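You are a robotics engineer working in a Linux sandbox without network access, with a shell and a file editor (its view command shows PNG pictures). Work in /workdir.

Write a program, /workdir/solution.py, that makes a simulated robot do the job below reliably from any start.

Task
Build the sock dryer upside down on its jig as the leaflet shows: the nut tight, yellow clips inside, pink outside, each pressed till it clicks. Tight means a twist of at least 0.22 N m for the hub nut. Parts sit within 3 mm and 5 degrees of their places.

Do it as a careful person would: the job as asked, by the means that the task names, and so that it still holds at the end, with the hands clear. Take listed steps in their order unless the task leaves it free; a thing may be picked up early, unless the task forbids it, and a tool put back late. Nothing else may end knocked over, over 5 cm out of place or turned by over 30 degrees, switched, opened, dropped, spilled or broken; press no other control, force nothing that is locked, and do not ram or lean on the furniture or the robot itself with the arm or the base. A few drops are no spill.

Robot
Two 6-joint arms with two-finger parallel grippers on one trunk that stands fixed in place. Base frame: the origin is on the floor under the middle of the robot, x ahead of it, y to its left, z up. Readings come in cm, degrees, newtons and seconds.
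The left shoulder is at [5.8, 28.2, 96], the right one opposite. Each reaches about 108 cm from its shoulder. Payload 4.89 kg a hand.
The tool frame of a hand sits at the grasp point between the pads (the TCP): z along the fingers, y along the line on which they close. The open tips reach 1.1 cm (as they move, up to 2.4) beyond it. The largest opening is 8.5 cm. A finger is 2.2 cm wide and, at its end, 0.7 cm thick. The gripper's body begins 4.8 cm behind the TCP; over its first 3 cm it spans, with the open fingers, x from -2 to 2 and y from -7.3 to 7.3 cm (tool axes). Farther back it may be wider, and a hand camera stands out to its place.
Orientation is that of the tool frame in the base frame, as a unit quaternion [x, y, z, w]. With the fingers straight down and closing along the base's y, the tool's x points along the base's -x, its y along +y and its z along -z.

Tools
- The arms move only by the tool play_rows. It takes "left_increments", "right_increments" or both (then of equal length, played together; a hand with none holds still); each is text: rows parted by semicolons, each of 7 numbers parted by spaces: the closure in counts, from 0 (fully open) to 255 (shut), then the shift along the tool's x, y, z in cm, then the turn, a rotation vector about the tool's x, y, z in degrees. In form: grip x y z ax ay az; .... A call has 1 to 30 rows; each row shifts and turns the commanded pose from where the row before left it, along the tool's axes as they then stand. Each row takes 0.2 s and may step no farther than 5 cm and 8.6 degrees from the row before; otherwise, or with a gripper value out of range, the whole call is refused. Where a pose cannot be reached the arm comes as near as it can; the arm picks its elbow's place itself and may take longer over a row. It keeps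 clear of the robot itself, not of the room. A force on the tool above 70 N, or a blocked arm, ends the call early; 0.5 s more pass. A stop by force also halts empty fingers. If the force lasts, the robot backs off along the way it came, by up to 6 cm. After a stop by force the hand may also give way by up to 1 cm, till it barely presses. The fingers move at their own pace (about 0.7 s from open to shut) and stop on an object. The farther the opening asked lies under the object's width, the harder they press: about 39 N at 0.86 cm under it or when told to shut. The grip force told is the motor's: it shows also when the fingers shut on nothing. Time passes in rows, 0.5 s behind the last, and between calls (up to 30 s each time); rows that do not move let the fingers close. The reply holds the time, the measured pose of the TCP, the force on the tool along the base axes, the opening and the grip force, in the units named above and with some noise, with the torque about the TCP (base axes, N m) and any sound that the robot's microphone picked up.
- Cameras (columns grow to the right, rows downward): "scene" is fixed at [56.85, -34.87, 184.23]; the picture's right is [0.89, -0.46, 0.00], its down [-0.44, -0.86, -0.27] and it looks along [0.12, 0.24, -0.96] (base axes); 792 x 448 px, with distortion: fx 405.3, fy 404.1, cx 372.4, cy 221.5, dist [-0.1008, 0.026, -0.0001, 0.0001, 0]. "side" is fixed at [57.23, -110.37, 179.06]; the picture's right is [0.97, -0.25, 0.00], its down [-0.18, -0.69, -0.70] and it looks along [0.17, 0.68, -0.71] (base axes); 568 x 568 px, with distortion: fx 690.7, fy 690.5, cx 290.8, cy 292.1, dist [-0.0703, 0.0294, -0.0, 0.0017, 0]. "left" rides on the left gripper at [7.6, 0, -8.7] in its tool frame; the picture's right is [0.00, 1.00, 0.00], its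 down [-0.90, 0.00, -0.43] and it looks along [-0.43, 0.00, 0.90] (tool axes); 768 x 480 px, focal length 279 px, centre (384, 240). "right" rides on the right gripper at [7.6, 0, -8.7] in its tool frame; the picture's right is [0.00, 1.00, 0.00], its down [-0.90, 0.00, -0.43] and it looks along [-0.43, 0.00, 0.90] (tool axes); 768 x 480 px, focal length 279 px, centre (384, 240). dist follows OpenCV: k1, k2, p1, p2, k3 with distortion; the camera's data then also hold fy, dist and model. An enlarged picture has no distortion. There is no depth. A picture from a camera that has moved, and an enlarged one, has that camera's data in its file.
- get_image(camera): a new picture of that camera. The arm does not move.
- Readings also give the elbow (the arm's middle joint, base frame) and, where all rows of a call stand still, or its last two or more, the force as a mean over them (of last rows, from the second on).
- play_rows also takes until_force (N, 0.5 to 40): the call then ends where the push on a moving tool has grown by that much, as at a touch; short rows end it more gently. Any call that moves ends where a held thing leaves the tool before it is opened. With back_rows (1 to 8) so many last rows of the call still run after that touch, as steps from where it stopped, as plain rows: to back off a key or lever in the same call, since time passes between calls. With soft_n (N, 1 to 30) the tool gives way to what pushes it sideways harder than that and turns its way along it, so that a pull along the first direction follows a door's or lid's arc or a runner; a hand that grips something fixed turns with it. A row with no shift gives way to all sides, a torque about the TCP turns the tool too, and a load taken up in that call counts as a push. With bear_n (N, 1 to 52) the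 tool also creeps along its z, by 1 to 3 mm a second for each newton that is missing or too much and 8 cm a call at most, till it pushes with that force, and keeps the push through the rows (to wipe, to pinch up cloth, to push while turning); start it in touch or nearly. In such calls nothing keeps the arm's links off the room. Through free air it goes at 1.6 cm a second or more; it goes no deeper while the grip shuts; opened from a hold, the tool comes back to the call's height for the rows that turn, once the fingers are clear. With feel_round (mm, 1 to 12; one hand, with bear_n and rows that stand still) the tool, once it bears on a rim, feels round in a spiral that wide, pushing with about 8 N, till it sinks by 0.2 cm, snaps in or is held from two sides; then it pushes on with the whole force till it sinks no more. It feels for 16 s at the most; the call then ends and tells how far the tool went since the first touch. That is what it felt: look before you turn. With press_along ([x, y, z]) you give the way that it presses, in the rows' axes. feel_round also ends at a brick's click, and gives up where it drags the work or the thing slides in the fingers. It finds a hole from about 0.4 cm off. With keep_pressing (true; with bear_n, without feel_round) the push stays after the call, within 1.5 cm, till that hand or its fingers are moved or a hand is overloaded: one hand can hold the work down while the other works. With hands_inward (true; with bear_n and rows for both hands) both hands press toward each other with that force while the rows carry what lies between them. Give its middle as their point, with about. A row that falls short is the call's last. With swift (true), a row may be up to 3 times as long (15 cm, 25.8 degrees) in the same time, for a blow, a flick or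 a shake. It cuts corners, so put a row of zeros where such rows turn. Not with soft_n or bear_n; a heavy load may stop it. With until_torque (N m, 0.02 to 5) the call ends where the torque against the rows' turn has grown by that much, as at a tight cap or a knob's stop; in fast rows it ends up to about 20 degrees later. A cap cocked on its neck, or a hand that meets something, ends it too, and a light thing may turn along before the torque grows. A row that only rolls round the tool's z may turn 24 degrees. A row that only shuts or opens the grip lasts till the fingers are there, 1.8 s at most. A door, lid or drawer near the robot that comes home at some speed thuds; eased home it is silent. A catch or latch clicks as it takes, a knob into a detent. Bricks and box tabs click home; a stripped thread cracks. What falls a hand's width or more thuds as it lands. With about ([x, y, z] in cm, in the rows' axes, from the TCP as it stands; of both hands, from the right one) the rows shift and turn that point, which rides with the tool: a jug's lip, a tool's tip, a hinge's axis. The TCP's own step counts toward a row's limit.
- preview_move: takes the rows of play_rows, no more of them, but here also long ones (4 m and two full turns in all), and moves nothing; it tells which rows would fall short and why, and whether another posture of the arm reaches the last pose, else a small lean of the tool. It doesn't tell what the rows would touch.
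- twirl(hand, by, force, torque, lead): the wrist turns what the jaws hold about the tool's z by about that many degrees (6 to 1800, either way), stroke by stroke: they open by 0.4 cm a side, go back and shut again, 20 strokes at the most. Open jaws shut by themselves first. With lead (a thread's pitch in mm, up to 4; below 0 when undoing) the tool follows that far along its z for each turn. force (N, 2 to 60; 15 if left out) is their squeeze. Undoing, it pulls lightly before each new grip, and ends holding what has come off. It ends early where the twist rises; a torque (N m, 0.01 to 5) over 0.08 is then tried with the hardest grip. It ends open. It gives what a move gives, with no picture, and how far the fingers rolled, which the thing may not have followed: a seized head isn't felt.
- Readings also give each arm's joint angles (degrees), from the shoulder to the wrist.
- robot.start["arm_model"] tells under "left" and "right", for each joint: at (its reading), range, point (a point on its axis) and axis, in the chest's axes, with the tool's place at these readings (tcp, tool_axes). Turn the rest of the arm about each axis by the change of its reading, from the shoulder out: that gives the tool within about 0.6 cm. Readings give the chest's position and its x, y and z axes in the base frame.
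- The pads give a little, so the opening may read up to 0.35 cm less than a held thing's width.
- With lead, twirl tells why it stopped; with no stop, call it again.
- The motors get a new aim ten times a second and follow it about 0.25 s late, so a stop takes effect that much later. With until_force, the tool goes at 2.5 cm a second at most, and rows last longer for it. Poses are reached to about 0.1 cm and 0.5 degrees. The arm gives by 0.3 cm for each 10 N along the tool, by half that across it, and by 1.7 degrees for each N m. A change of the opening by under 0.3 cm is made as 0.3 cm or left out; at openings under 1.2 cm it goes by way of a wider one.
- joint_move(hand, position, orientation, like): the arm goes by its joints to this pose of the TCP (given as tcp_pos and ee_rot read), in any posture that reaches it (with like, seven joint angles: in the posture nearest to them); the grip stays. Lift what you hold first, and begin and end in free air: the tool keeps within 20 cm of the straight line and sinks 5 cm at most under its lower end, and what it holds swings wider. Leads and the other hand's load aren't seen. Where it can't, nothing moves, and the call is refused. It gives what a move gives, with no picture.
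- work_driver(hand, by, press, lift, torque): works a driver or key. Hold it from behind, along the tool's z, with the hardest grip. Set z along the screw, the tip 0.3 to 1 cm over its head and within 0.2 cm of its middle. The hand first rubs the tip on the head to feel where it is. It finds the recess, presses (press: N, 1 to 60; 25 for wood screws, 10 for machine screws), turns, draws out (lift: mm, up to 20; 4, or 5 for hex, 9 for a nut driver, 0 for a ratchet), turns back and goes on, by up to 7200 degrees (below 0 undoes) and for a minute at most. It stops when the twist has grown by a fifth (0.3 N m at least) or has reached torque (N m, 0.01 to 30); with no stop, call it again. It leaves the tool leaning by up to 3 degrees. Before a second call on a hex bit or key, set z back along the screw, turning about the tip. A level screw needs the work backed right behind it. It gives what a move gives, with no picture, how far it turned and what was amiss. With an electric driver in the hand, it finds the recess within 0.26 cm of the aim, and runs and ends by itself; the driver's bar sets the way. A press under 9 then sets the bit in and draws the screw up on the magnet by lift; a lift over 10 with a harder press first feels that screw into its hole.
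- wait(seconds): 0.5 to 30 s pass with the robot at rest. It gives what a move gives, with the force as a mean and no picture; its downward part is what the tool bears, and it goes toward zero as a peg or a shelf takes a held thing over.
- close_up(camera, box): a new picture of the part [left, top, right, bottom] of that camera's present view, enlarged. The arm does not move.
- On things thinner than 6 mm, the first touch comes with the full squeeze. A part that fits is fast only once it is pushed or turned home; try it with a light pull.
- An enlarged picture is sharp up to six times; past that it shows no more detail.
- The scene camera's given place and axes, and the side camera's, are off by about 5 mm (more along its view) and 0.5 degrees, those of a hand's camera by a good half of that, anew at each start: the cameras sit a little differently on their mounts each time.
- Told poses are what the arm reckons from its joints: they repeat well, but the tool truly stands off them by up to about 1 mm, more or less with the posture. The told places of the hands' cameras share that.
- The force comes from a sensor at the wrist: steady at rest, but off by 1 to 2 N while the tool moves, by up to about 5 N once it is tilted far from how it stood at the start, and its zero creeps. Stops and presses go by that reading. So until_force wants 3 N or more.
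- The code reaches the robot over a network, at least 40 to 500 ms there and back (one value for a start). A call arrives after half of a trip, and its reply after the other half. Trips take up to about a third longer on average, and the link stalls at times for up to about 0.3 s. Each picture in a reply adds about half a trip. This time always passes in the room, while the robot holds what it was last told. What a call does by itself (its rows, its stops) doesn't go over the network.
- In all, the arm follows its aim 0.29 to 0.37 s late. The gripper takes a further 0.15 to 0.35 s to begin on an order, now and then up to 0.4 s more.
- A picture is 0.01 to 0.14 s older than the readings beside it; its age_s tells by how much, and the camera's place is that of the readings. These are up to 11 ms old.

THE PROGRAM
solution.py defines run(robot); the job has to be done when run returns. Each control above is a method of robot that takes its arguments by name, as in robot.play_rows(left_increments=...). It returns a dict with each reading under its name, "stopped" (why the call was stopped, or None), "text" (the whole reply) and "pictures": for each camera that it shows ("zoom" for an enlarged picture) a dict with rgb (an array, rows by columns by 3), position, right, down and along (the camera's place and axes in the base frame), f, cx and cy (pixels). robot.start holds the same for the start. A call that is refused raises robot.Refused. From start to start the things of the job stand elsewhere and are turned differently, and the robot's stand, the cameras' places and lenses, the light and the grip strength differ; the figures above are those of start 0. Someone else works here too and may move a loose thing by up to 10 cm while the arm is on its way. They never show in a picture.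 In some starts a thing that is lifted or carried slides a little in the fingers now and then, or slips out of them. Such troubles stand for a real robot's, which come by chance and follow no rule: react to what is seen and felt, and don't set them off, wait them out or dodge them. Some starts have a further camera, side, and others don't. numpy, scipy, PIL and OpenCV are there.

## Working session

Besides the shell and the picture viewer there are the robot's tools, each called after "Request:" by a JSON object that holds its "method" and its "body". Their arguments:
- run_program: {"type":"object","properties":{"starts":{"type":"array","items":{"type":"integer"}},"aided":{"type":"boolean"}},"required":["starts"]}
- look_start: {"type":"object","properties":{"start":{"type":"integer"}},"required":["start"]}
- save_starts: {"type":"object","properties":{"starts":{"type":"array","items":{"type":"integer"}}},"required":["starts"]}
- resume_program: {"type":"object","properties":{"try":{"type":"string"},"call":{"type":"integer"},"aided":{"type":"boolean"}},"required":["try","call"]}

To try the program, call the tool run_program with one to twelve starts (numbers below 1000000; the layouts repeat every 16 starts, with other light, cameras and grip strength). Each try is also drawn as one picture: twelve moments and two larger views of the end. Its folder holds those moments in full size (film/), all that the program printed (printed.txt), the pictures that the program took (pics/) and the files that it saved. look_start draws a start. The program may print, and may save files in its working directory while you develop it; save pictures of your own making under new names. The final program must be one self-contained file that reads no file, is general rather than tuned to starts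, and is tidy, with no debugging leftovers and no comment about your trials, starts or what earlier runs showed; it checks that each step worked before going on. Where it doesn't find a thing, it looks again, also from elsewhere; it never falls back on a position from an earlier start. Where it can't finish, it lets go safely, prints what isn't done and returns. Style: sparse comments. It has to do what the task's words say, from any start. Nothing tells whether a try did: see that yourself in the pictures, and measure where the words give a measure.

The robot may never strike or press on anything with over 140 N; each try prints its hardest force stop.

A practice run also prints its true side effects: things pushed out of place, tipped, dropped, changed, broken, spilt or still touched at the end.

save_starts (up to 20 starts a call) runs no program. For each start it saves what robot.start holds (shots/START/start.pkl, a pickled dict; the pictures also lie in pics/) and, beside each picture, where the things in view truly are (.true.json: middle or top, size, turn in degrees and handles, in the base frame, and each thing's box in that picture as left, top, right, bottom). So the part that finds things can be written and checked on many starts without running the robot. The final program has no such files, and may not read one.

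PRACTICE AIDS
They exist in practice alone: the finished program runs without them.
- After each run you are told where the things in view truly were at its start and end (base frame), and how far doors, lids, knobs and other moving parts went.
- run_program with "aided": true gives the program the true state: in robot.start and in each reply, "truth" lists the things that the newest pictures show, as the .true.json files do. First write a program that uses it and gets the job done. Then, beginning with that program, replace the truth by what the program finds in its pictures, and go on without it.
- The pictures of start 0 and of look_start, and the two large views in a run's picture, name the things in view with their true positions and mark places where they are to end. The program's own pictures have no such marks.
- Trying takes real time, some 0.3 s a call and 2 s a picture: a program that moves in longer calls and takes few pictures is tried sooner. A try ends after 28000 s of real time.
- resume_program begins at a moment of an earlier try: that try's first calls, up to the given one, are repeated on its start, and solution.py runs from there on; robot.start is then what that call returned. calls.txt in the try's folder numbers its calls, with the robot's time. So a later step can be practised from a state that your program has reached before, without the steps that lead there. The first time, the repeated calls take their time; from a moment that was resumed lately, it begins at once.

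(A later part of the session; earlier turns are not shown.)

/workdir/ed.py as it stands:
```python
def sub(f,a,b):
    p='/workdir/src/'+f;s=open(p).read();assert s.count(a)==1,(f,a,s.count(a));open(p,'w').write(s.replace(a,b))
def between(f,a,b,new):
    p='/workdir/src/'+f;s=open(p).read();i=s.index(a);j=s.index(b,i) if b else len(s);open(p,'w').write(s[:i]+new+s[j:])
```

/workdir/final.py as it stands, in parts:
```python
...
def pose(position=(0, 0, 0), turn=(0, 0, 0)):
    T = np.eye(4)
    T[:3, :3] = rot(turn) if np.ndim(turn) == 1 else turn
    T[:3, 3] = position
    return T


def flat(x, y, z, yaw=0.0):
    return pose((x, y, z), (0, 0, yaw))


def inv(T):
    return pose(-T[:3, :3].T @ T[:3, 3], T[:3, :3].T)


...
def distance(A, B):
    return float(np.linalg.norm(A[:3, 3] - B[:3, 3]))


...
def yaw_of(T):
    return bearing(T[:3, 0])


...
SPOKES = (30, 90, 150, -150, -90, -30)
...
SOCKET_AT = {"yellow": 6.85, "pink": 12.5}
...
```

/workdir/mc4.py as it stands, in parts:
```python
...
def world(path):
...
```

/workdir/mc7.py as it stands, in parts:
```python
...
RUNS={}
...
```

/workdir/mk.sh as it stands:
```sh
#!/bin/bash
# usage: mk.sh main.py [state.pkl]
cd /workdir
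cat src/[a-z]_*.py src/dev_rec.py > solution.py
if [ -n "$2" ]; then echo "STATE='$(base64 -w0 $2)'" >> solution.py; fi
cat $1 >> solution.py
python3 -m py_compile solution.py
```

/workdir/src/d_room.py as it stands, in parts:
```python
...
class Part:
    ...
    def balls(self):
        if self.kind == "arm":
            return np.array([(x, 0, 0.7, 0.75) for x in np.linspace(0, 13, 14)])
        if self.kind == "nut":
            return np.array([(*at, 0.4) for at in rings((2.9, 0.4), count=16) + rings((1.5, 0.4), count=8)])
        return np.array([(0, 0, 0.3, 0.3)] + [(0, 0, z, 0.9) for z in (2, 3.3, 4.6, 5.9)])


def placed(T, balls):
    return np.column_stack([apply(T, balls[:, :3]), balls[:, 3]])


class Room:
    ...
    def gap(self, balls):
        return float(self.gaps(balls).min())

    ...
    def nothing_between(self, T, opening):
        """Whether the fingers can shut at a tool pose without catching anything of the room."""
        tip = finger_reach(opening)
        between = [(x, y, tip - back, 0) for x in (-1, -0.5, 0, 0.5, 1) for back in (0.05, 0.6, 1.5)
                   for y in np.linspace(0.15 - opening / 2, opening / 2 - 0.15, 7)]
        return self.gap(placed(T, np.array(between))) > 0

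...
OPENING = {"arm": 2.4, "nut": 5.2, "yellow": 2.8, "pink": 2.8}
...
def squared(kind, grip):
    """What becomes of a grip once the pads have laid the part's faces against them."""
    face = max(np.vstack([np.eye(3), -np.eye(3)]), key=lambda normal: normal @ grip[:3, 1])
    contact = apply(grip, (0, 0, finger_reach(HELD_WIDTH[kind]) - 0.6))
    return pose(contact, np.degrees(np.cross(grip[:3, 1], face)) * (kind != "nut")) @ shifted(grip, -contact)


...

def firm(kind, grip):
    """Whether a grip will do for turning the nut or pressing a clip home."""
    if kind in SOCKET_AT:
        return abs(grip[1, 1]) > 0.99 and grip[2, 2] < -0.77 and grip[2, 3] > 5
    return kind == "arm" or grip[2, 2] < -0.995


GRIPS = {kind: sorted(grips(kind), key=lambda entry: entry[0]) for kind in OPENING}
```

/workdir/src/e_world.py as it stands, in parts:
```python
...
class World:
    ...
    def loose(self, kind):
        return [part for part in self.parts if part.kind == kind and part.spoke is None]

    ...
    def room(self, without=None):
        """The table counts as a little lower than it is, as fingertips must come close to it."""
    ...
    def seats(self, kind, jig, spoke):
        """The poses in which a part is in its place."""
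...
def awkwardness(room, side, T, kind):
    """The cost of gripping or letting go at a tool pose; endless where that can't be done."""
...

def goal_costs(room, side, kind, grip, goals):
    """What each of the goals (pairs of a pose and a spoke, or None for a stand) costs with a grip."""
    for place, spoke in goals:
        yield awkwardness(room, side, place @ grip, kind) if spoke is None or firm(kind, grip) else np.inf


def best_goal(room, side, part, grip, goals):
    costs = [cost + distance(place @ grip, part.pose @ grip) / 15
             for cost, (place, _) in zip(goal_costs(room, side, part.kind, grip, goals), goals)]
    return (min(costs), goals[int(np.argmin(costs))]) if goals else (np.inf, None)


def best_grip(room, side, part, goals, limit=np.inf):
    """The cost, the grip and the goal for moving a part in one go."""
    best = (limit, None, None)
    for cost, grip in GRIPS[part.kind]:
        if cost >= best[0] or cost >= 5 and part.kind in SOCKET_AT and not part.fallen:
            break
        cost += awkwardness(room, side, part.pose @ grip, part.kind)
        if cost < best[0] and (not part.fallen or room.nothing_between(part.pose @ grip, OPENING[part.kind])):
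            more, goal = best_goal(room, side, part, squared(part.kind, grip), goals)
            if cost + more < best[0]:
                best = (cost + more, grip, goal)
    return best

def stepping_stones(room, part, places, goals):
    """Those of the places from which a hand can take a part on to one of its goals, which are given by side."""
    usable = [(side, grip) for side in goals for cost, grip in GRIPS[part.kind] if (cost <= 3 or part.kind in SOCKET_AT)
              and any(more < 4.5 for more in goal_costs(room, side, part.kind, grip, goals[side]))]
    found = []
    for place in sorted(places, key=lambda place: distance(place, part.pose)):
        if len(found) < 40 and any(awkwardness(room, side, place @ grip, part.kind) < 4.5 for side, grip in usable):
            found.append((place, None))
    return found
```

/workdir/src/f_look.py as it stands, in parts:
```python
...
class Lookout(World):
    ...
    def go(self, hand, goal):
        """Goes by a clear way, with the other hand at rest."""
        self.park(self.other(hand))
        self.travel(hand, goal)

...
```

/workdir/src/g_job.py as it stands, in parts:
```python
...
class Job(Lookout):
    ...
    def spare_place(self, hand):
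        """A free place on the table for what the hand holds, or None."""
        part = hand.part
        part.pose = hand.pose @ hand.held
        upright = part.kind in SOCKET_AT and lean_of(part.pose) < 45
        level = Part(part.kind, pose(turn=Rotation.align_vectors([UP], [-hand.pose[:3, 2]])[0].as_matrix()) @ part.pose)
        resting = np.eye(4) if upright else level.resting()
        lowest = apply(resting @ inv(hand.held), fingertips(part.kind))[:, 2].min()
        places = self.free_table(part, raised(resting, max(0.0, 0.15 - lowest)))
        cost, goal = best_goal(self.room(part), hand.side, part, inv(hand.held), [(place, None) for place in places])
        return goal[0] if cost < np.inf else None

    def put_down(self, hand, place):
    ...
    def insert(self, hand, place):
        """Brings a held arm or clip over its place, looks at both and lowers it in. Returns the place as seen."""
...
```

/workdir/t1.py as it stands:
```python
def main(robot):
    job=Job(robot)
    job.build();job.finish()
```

```bash
cd /workdir; sed -n 60,90p runs/051_start81/log.txt | cut -c1-210; for d in runs/050_start*; do echo $d $(grep -h "^tight" $d/log.txt) $(grep -c snap $d/log.txt) $(grep "^misses" $d/log.txt | tail -1); done
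```

```text
plan arm 11.018 left (array([3.686, 0.37 , 3.052]), array([-0.985, -0.036, -0.17 ]), array([ 0.174, -0.205, -0.963]), array([85.259, -0.188, 75.601]), -30)
   #37 play_ l t 429.0 [100.89, 40.7, 80.05] F [0.0, -1.0, 0.8] M [0.1, 0.03, 0.06] w 2.41 0.0  
   #38 close_up left
measure arm [-0.054  0.055  0.011 -0.002  0.002 -0.02 ] 0.866 202 
   #39 play_ l t 430.3 [100.75, 40.74, 79.52] F [0.0, -1.0, 0.7] M [0.12, 0.04, 0.05] w 2.41 0.2  
   #40 play_ l t 432.2 [100.81, 40.8, 77.12] F [-0.2, -0.8, 0.7] M [0.08, -0.01, 0.04] w 2.41 0.1 {'until_force': 5} 
   #41 close_up left
measure arm [ 0.005 -0.017  0.023  0.001  0.004  0.008] 0.807 212 
   #42 play_ l t 434.1 [100.8, 40.8, 77.11] F [0.0, -0.8, 0.7] M [0.11, 0.01, 0.04] w 1.49 42.0  
   #43 play_ l t 435.3 [100.89, 40.77, 78.53] F [0.0, -1.2, -0.3] M [0.14, 0.01, 0.04] w 1.49 42.1  
   #44 close_up left
held arm [ 0.063 -0.008 -0.109  0.901 -0.553  1.108] 0.713 164 
slid 0.701 164 [ 0.102 -0.013 -0.168] [ 1.165 -0.802  1.12 ] 
   #45 play_ l t 441.3 [88.3, -1.91, 81.4] F [0.2, 0.1, 0.9] M [0.02, 0.06, 0.02] w 1.49 41.2  
   #46 get_image left
   #47 close_up left
held arm [ 0.061 -0.016 -0.104  0.845 -0.466  0.089] 0.706 252 
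slid 0.748 250 [ 0.045 -0.021 -0.255] [ 0.738  2.381 -0.056] 
jig [ 0.068  0.048 -0.003 -0.058  0.057 -0.162] [1.0, 0.08, 0.85, 0.31]
   #48 play_ l t 443.5 [88.45, -1.88, 80.57] F [0.1, -0.1, 0.9] M [0.05, 0.05, 0.03] w 1.49 41.6  
   #49 play_ l t 444.8 [88.57, -1.95, 80.35] F [0.0, 0.3, 0.9] M [0.0, 0.04, 0.02] w 1.49 41.6  
off [ 0.046 -0.077  1.426]
   #50 play_ l t 447.0 [88.53, -1.93, 79.59] F [0.4, -0.1, 1.2] M [0.03, 0.07, 0.01] w 1.45 41.4 {'until_force': 6} ["stopped in row 8 (left hand): the force on the tool changed by as much as was asked; the com
off [ 0.006 -0.057  0.666]
   #51 play_ l t 450.9 [88.55, -1.93, 79.59] F [0.4, -1.1, 3.1] M [-0.01, 0.08, 0.03] w 1.45 41.6 {'bear_n': 4, 'press_along': [0.149, 0.037, 0.988]} 
stir 0.07 [ 0.03  -0.039  0.671]
   #52 play_ l t 454.7 [88.54, -1.93, 79.61] F [0.0, -0.8, 2.1] M [0.05, 0.15, 0.03] w 1.45 42.2 {'bear_n': 4, 'press_along': [0.148, 0.031, 0.989]} 
stir 0.13 [ 0.044 -0.053  0.661]
   #53 play_ l t 458.6 [88.59, -1.98, 79.61] F [1.7, -1.0, 3.6] M [0.06, 0.11, -0.03] w 1.45 42.0 {'bear_n': 4, 'press_along': [0.156, 0.031, 0.987]} 
stir 0.2 [ 0.083 -0.119  0.664]
   #54 play_ l t 462.6 [88.57, -2.06, 79.38] F [2.2, -4.0, 1.6] M [-0.1, -0.05, 0.1] w 1.45 42.2 {'bear_n': 4, 'press_along': [0.155, 0.037, 0.987]} 
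runs/050_start76 tight 0.38 24 misses [ 0.117 0.106 0.058 -0.035 0.143 -0.244]
runs/050_start77 tight 0.49 24 misses [ 0.018 -0.176 0.041 -0.026 0.156 -0.043]
runs/050_start78 tight 0.45 24 misses [ 0.066 0.202 -0.062 -0.192 -0.147 0.125]
runs/050_start79 tight 0.41 24 misses [ 0.1 -0.005 0.138 0.178 -0.164 -0.182]
runs/050_start80 tight 0.5 24 misses [-0.09 -0.241 -0.02 0.052 -0.123 0.034]
runs/050_start81 0
runs/050_start82 tight 0.53 24 misses [ 0.129 0.215 0.179 0.073 -0.157 0.14 ]
runs/050_start83 tight 0.49 24 misses [-0.171 -0.221 -0.123 -0.179 -0.181 -0.103]
runs/050_start84 tight 0.44 24 misses [-0.224 -0.141 -0.113 0.021 0.081 0.011]
runs/050_start85 tight 0.41 24 misses [ 0.002 -0.079 0.242 -0.006 0.125 -0.148]
runs/050_start86 tight 0.68 24 misses [-0.024 -0.013 0.122 0.048 -0.08 0.14 ]
runs/050_start87 tight 0.45 24 misses [-0.019 0.219 0.103 0.074 -0.113 0.168]
```

```bash
cd /workdir; cat ends.py; python3 ends.py runs/050_start76 runs/050_start77 runs/050_start78 runs/050_start79 runs/050_start80 runs/050_start82 runs/050_start83 runs/050_start84 runs/050_start85 runs/050_start86 runs/050_start87 runs/051_start81
```

```text
import sys,glob,re
from PIL import Image,ImageDraw
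ds=sys.argv[1:]; W=320
M=Image.new('RGB',(W*4,W*((len(ds)+3)//4)))
for k,d in enumerate(ds):
    f=sorted(glob.glob(d+'/pics/*zoom*.png'),key=lambda f:int(f.split('/')[-1].split('_')[0]))[-1]
    im=Image.open(f).convert('RGB'); s=min(im.size); im=im.crop(((im.width-s)//2,(im.height-s)//2,(im.width+s)//2,(im.height+s)//2)).resize((W,W),Image.LANCZOS)
    ImageDraw.Draw(im).text((4,4),d.split('/')[-1],fill=(255,255,0)); M.paste(im,((k%4)*W,(k//4)*W))
M.save('v/s.png')
```

View /workdir/v/s.png

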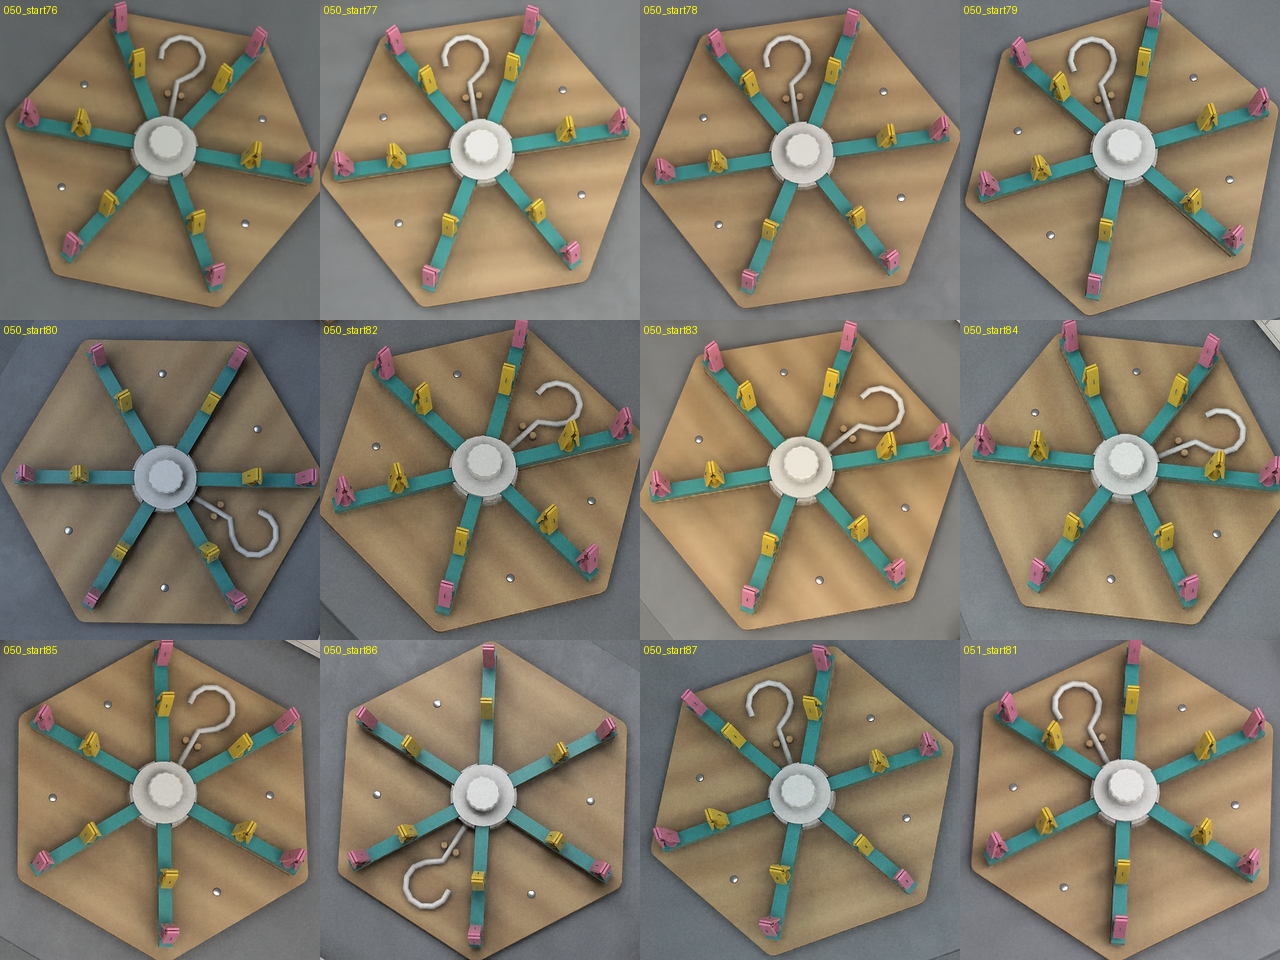

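```bash
cd /workdir; sed -n 90,105p runs/051_start81/log.txt | cut -c1-210; cat sm.sh; grep -n "^misses\|^dryer" runs/050_start76/log.txt | cut -c1-200
```

```text
   #54 play_ l t 462.6 [88.57, -2.06, 79.38] F [2.2, -4.0, 1.6] M [-0.1, -0.05, 0.1] w 1.45 42.2 {'bear_n': 4, 'press_along': [0.155, 0.037, 0.987]} 
stir 0.3 [ 0.063 -0.173  0.447]
   #55 play_ l t 464.8 [88.56, -2.06, 79.35] F [0.4, -0.2, 1.0] M [0.06, 0.08, 0.01] w 2.41 0.1  
   #56 play_ l t 466.2 [88.63, -1.99, 82.37] F [0.5, -0.1, 0.3] M [0.03, 0.1, 0.0] w 2.41 0.1  
   #57 close_up left
measure arm [-0.058 -0.035  0.004  0.011  0.012 -0.138] 0.93 213 
seated [-0.033 -0.044  0.005] [ 0.004  0.016 -0.138]
checkpoint 57
   #58 play_ l t 469.8 [98.39, 22.24, 90.55] F [0.6, -0.4, 0.9] M [0.08, 0.11, 0.03] w 2.41 0.0  
   #59 close_up left
locate nut [(array([98.988, 21.984]), 0, [0.81, 0.0, 0.0, 0.0])]
plan nut 3.476 left (array([-0.282, -0.076,  2.988]), array([-0.951, -0.255, -0.174]), array([ 0.168,  0.045, -0.985]), array([76.281, 21.967, 74.001]), None)
   #60 play_ l t 472.9 [98.76, 21.86, 80.5] F [0.1, -0.1, 0.9] M [0.01, 0.05, 0.03] w 5.21 0.1  
   #61 close_up left
measure nut [ 0.018  0.015  0.034 -0.    -0.009 -0.316] 0.875 88 
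   #62 play_ l t 474.3 [98.67, 21.92, 80.05] F [0.1, -0.6, 0.9] M [0.09, 0.04, 0.04] w 5.21 0.0  
#!/bin/bash
# summary of runs
for d in "$@"; do echo "== $d: $(tail -1 $d/printed.txt | cut -c1-100) snaps $(grep -c 'heard: snap' $d/log.txt | awk '{print $1/2}') grip $(grep -m1 -A3 '^held' $d/log.txt | grep -o 'w 1[.0-9]* [.0-9]*' | head -1)"
grep "TROUBLE\|Error\|^tight\|left the tool" $d/log.txt | cut -c1-130
echo "stirs: $(grep '^stir' $d/log.txt | awk '{print $2}' | sort | uniq -c | tr -s ' \n' ' ') press: $(grep '^pressed' $d/log.txt | sed 's/\].*//' | awk '{printf "%d ", $NF}')"
echo "dryer checks: $(grep -c ^dryer $d/log.txt); last $(grep ^dryer $d/log.txt | tail -1 | sed "s/\].*//") $(grep ^misses $d/log.txt | tail -1)"
done
333:dryer [ 0.006  0.074 -1.071  2.604  1.914  3.398  3.408  2.503  1.588] [0.973 0.713 0.683 0.889 0.53  0.758 0.96  0.611] [ 0.245  0.018 -0.865]
334:misses [0.352 0.135 0.397 0.405 0.275 0.137]
347:dryer [ 0.001  0.082 -1.112  2.588  1.916  3.45   0.712  2.551  1.582] [1.    0.681 0.69  0.865 0.591 0.735 0.952 0.611] [ 0.245  0.018 -0.867]
348:misses [ 0.347  0.13   0.394 -0.202  0.27   0.129]
361:dryer [ 0.015  0.09  -1.174  2.642  2.125  1.023  0.817  2.579  1.595] [0.973 0.691 0.667 0.865 0.606 0.758 0.96  0.611] [ 0.245  0.017 -0.866]
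362:misses [ 0.343  0.145 -0.166 -0.195  0.275  0.13 ]
373:dryer [ 0.033  0.084 -1.216  0.896  2.16   1.052  0.811  2.621  1.608] [0.973 0.681 0.706 0.857 0.591 0.735 0.96  0.603] [ 0.245  0.017 -0.867]
374:misses [-0.062  0.124 -0.174 -0.194  0.291  0.126]
385:dryer [ 0.026  0.088 -1.198  0.861  2.153  1.062  0.844  0.998  1.609] [0.973 0.702 0.698 0.865 0.636 0.75  0.96  0.595] [ 0.245  0.017 -0.867]
386:misses [-0.059  0.134 -0.167 -0.188 -0.066  0.131]
397:dryer [ 0.015  0.084 -1.242  0.978  1.093  1.111  0.904  1.064  1.635] [0.919 0.713 0.698 0.849 0.636 0.765 0.952 0.643] [ 0.245  0.017 -0.867]
398:misses [-0.043 -0.098 -0.159 -0.189 -0.074  0.116]
409:dryer [ 0.009  0.085 -1.229  0.926  1.086  1.113  0.933  0.997  0.283] [0.919 0.713 0.706 0.849 0.652 0.78  0.96  0.397] [ 0.245  0.017 -0.865]
410:misses [-0.046 -0.09  -0.153 -0.183 -0.091 -0.177]
772:dryer [-0.015 -0.046  0.229  1.025  0.869  0.9    0.002  0.889 -0.726] [0.973 0.691 0.628 0.955 0.414 0.606 1.    0.406] [ 0.246  0.017 -0.87 ]
773:misses [ 0.25   0.264  0.303  0.092  0.238 -0.147]
784:dryer [ 0.016 -0.032 -0.368  1.135  0.993  0.61   0.109  1.019 -0.591] [0.77  0.66  0.765 0.973 0.591 0.667 0.965 0.466] [ 0.246  0.017 -0.873]
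785:misses [ 0.117  0.106  0.058 -0.035  0.143 -0.244]
```

```bash
cd /workdir; cat > /tmp/e.py <<'E'
from ed import *
between('e_world.py','def goal_costs(','def stepping_stones(','''def goal_costs(room, side, kind, grip, goals):
    """What each of the goals (pairs of a pose and a spoke, or None for a stand) costs with a grip."""
    hold = squared(kind, grip)
    for place, spoke in goals:
        yield awkwardness(room, side, place @ hold, kind) if spoke is None or firm(kind, grip) else np.inf


def best_grip(room, side, part, goals):
    """The cost, the grip and the goal for moving a part in one go."""
    best = (np.inf, None, None)
    for cost, grip in GRIPS[part.kind]:
        if cost >= best[0] or cost >= 5 and part.kind in SOCKET_AT and not part.fallen:
            break
        cost += awkwardness(room, side, part.pose @ grip, part.kind)
        if cost < best[0] and (not part.fallen or room.nothing_between(part.pose @ grip, OPENING[part.kind])):
            for more, goal in zip(goal_costs(room, side, part.kind, grip, goals), goals):
                more += distance(goal[0] @ grip, part.pose @ grip) / 15
                if cost + more < best[0]:
                    best = (cost + more, grip, goal)
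    return best


''')
sub('g_job.py','''        cost, goal = best_goal(self.room(part), hand.side, part, inv(hand.held), [(place, None) for place in places])
        return goal[0] if cost < np.inf else None
''','''        room, hold = self.room(part), inv(hand.held)
        costs = [awkwardness(room, hand.side, place @ hold, part.kind) + distance(place @ hold, hand.pose) / 15
                 for place in places]
        return places[int(np.argmin(costs))] if min(costs, default=np.inf) < np.inf else None
''')
between('d_room.py','def firm(kind, grip):','GRIPS = ','''def firm(kind, grip):
    """Whether a grip will do for seating an arm, turning the nut or pressing a clip home."""
    if kind in SOCKET_AT:
        return abs(grip[1, 1]) > 0.99 and grip[2, 2] < -0.77 and grip[2, 3] > 5
    return np.abs(grip[:3, 1]).max() > 0.99 if kind == "arm" else grip[2, 2] < -0.995


''')
E
cat ed.py; PYTHONPATH=. python3 /tmp/e.py; grep -n "best_goal\|^def \|^GRIPS" src/e_world.py src/d_room.py src/g_job.py; time OMP_NUM_THREADS=1 timeout 570 python3 mc7.py 0
```

```text
def sub(f,a,b):
    p='/workdir/src/'+f;s=open(p).read();assert s.count(a)==1,(f,a,s.count(a));open(p,'w').write(s.replace(a,b))
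def between(f,a,b,new):
    p='/workdir/src/'+f;s=open(p).read();i=s.index(a);j=s.index(b,i) if b else len(s);open(p,'w').write(s[:i]+new+s[j:])
src/e_world.py:73:def awkwardness(room, side, T, kind):
src/e_world.py:83:def goal_costs(room, side, kind, grip, goals):
src/e_world.py:90:def best_grip(room, side, part, goals):
src/e_world.py:105:def stepping_stones(room, part, places, goals):
src/d_room.py:5:def box(T, middle, half, radius=0.0):
src/d_room.py:10:def slab(T, half, top, radius=0.0):
src/d_room.py:82:def placed(T, balls):
src/d_room.py:149:def tip_corners(width, opening):
src/d_room.py:154:def fingertips(kind):
src/d_room.py:158:def pinch(x, floor, kind, yaw, tilt, roll=0.0):
src/d_room.py:165:def overlap(grip):
src/d_room.py:171:def grips(kind):
src/d_room.py:189:def squared(kind, grip):
src/d_room.py:196:def swept(T, opening, points):
src/d_room.py:202:def tight_pinches(room, part):
src/d_room.py:224:def ways_out(room, part):
src/d_room.py:237:def rakes(room, part):
src/d_room.py:255:def pulls(room, part):
src/d_room.py:274:def firm(kind, grip):
src/d_room.py:281:GRIPS = {kind: sorted(grips(kind), key=lambda entry: entry[0]) for kind in OPENING}
Counter({('direct', 'arm'): 542, ('stone', 'arm'): 28, ('stone', 'nut'): 10, ('direct', 'nut'): 6, ('pull', 'arm'): 6})
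('pull', 3, 'arm', array([102.6,  28.7]), 80, 30, 0.9)
('pull', 3, 'arm', array([102.6,  28.7]), 80, 90, 1.0)
('pull', 3, 'arm', array([102.6,  28.7]), 80, 150, 1.0)
('pull', 3, 'arm', array([102.6,  28.7]), 80, -150, 1.0)
('pull', 3, 'arm', array([102.6,  28.7]), 80, -90, 0.9)
('pull', 3, 'arm', array([102.6,  28.7]), 80, -30, 0.9)
stones [(0, (108, 25), 0), (1, (102, 34), 150), (1, (101, 44), 30), (1, (101, 44), 90), (1, (101, 44), 150), (1, (101, 44), -150), (1, (101, 44), -90), (1, (101, 44), -30), (1, (89, -43), 30), (1, (99, 22), 0), (3, (105, -39), 30), (3, (105, -39), 90), (3, (105, -39), -30), (3, (101, 13), 0), (4, (106, 34), 0), (5, (111, -32), 30), (5, (111, -32), 90), (5, (111, -32), -30), (5, (96, 10), 0), (6, (95, 17), 0), (8, (109, 23), 0), (9, (85, 6), 30), (9, (107, 17), 90), (9, (107, 17), 150), (9, (107, 17), -150), (9, (107, 17), -30), (10, (99, 11), -150), (10, (78, 22), 0), (11, (69, -50), 30), (12, (95, 12), 0), (13, (90, 9), -30), (14, (95, 16), 0), (15, (100, -27), 30), (15, (100, -27), 90), (15, (100, -27), 150), (15, (100, -27), -150), (15, (100, -27), -90), (15, (100, -27), -30)]
real	0m19.483s
user	0m36.473s
sys	0m0.097s
```

```bash
cd /workdir; cat > /tmp/n1.py <<'E'
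import sys; sys.path.insert(0,'/workdir')
from mc7 import *
for lay in (0,4,8,3):
    job=world(RUNS[lay]); p=job.loose('nut')[0]
    for k,a in enumerate(job.loose('arm')): a.pose=job.seats('arm',job.jig,SPOKES[k])[0]; a.spoke=SPOKES[k]
    print(lay,p.pose[:2,3].round(1),'leaflet',job.leaflet[:2,3].round(1),round(yaw_of(job.leaflet)),[b[:2,3].round() for b in job.blocks])
    for x in (113,112,111,110,108,106,104):
        row=''
        for y in range(46,5,-3):
            p.pose=flat(x,y,74,0)
            if job.room(p).gap(placed(p.pose,p.balls())+(0,0,0.85,0))<0.1: row+='#'; continue
            room=job.room(p)
            row+='o' if any(awkwardness(room,'left',p.pose@gr,'nut')<np.inf for c,gr in GRIPS['nut']) else '.'
        print(x,row)
E
python3 /tmp/n1.py
```

```text
0 [108.3  25. ] leaflet [101.1 -13.3] 9 [array([83., 23.]), array([ 83., -41.])]
113 ..............
112 oooooo.......#
111 ooooooo.....##
110 oooooooo....##
108 ooooooooooo.##
106 oooooooooooo##
104 oooooooooooo##
4 [106.7  34.2] leaflet [101.2   0.5] 11 [array([ 83., -31.]), array([83., 32.])]
113 ...........###
112 ooo......#####
111 ooooo...######
110 oooooo.#######
108 ooooooo#######
106 ooooooo#######
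104 ooooooo#######
8 [109.8  23. ] leaflet [108.6  -7.7] 4 [array([ 88., -36.]), array([88., 28.])]
113 ..........####
112 ooooo.....####
111 ooooooo...####
110 oooooooo..####
108 oooooooooo####
106 oooooooooo####
104 ooooooooooo##o
3 [101.2  13.8] leaflet [108.8  -9.2] 2 [array([ 88., -36.]), array([88., 28.])]
113 ..........####
112 ooooo.....####
111 ooooooo...####
110 oooooooo...###
108 ooooooooooo###
106 ooooooooooo###
104 oooooooooooooo
```

```bash
cd /workdir; ./mk.sh t1.py
```

```text
(no output)
```

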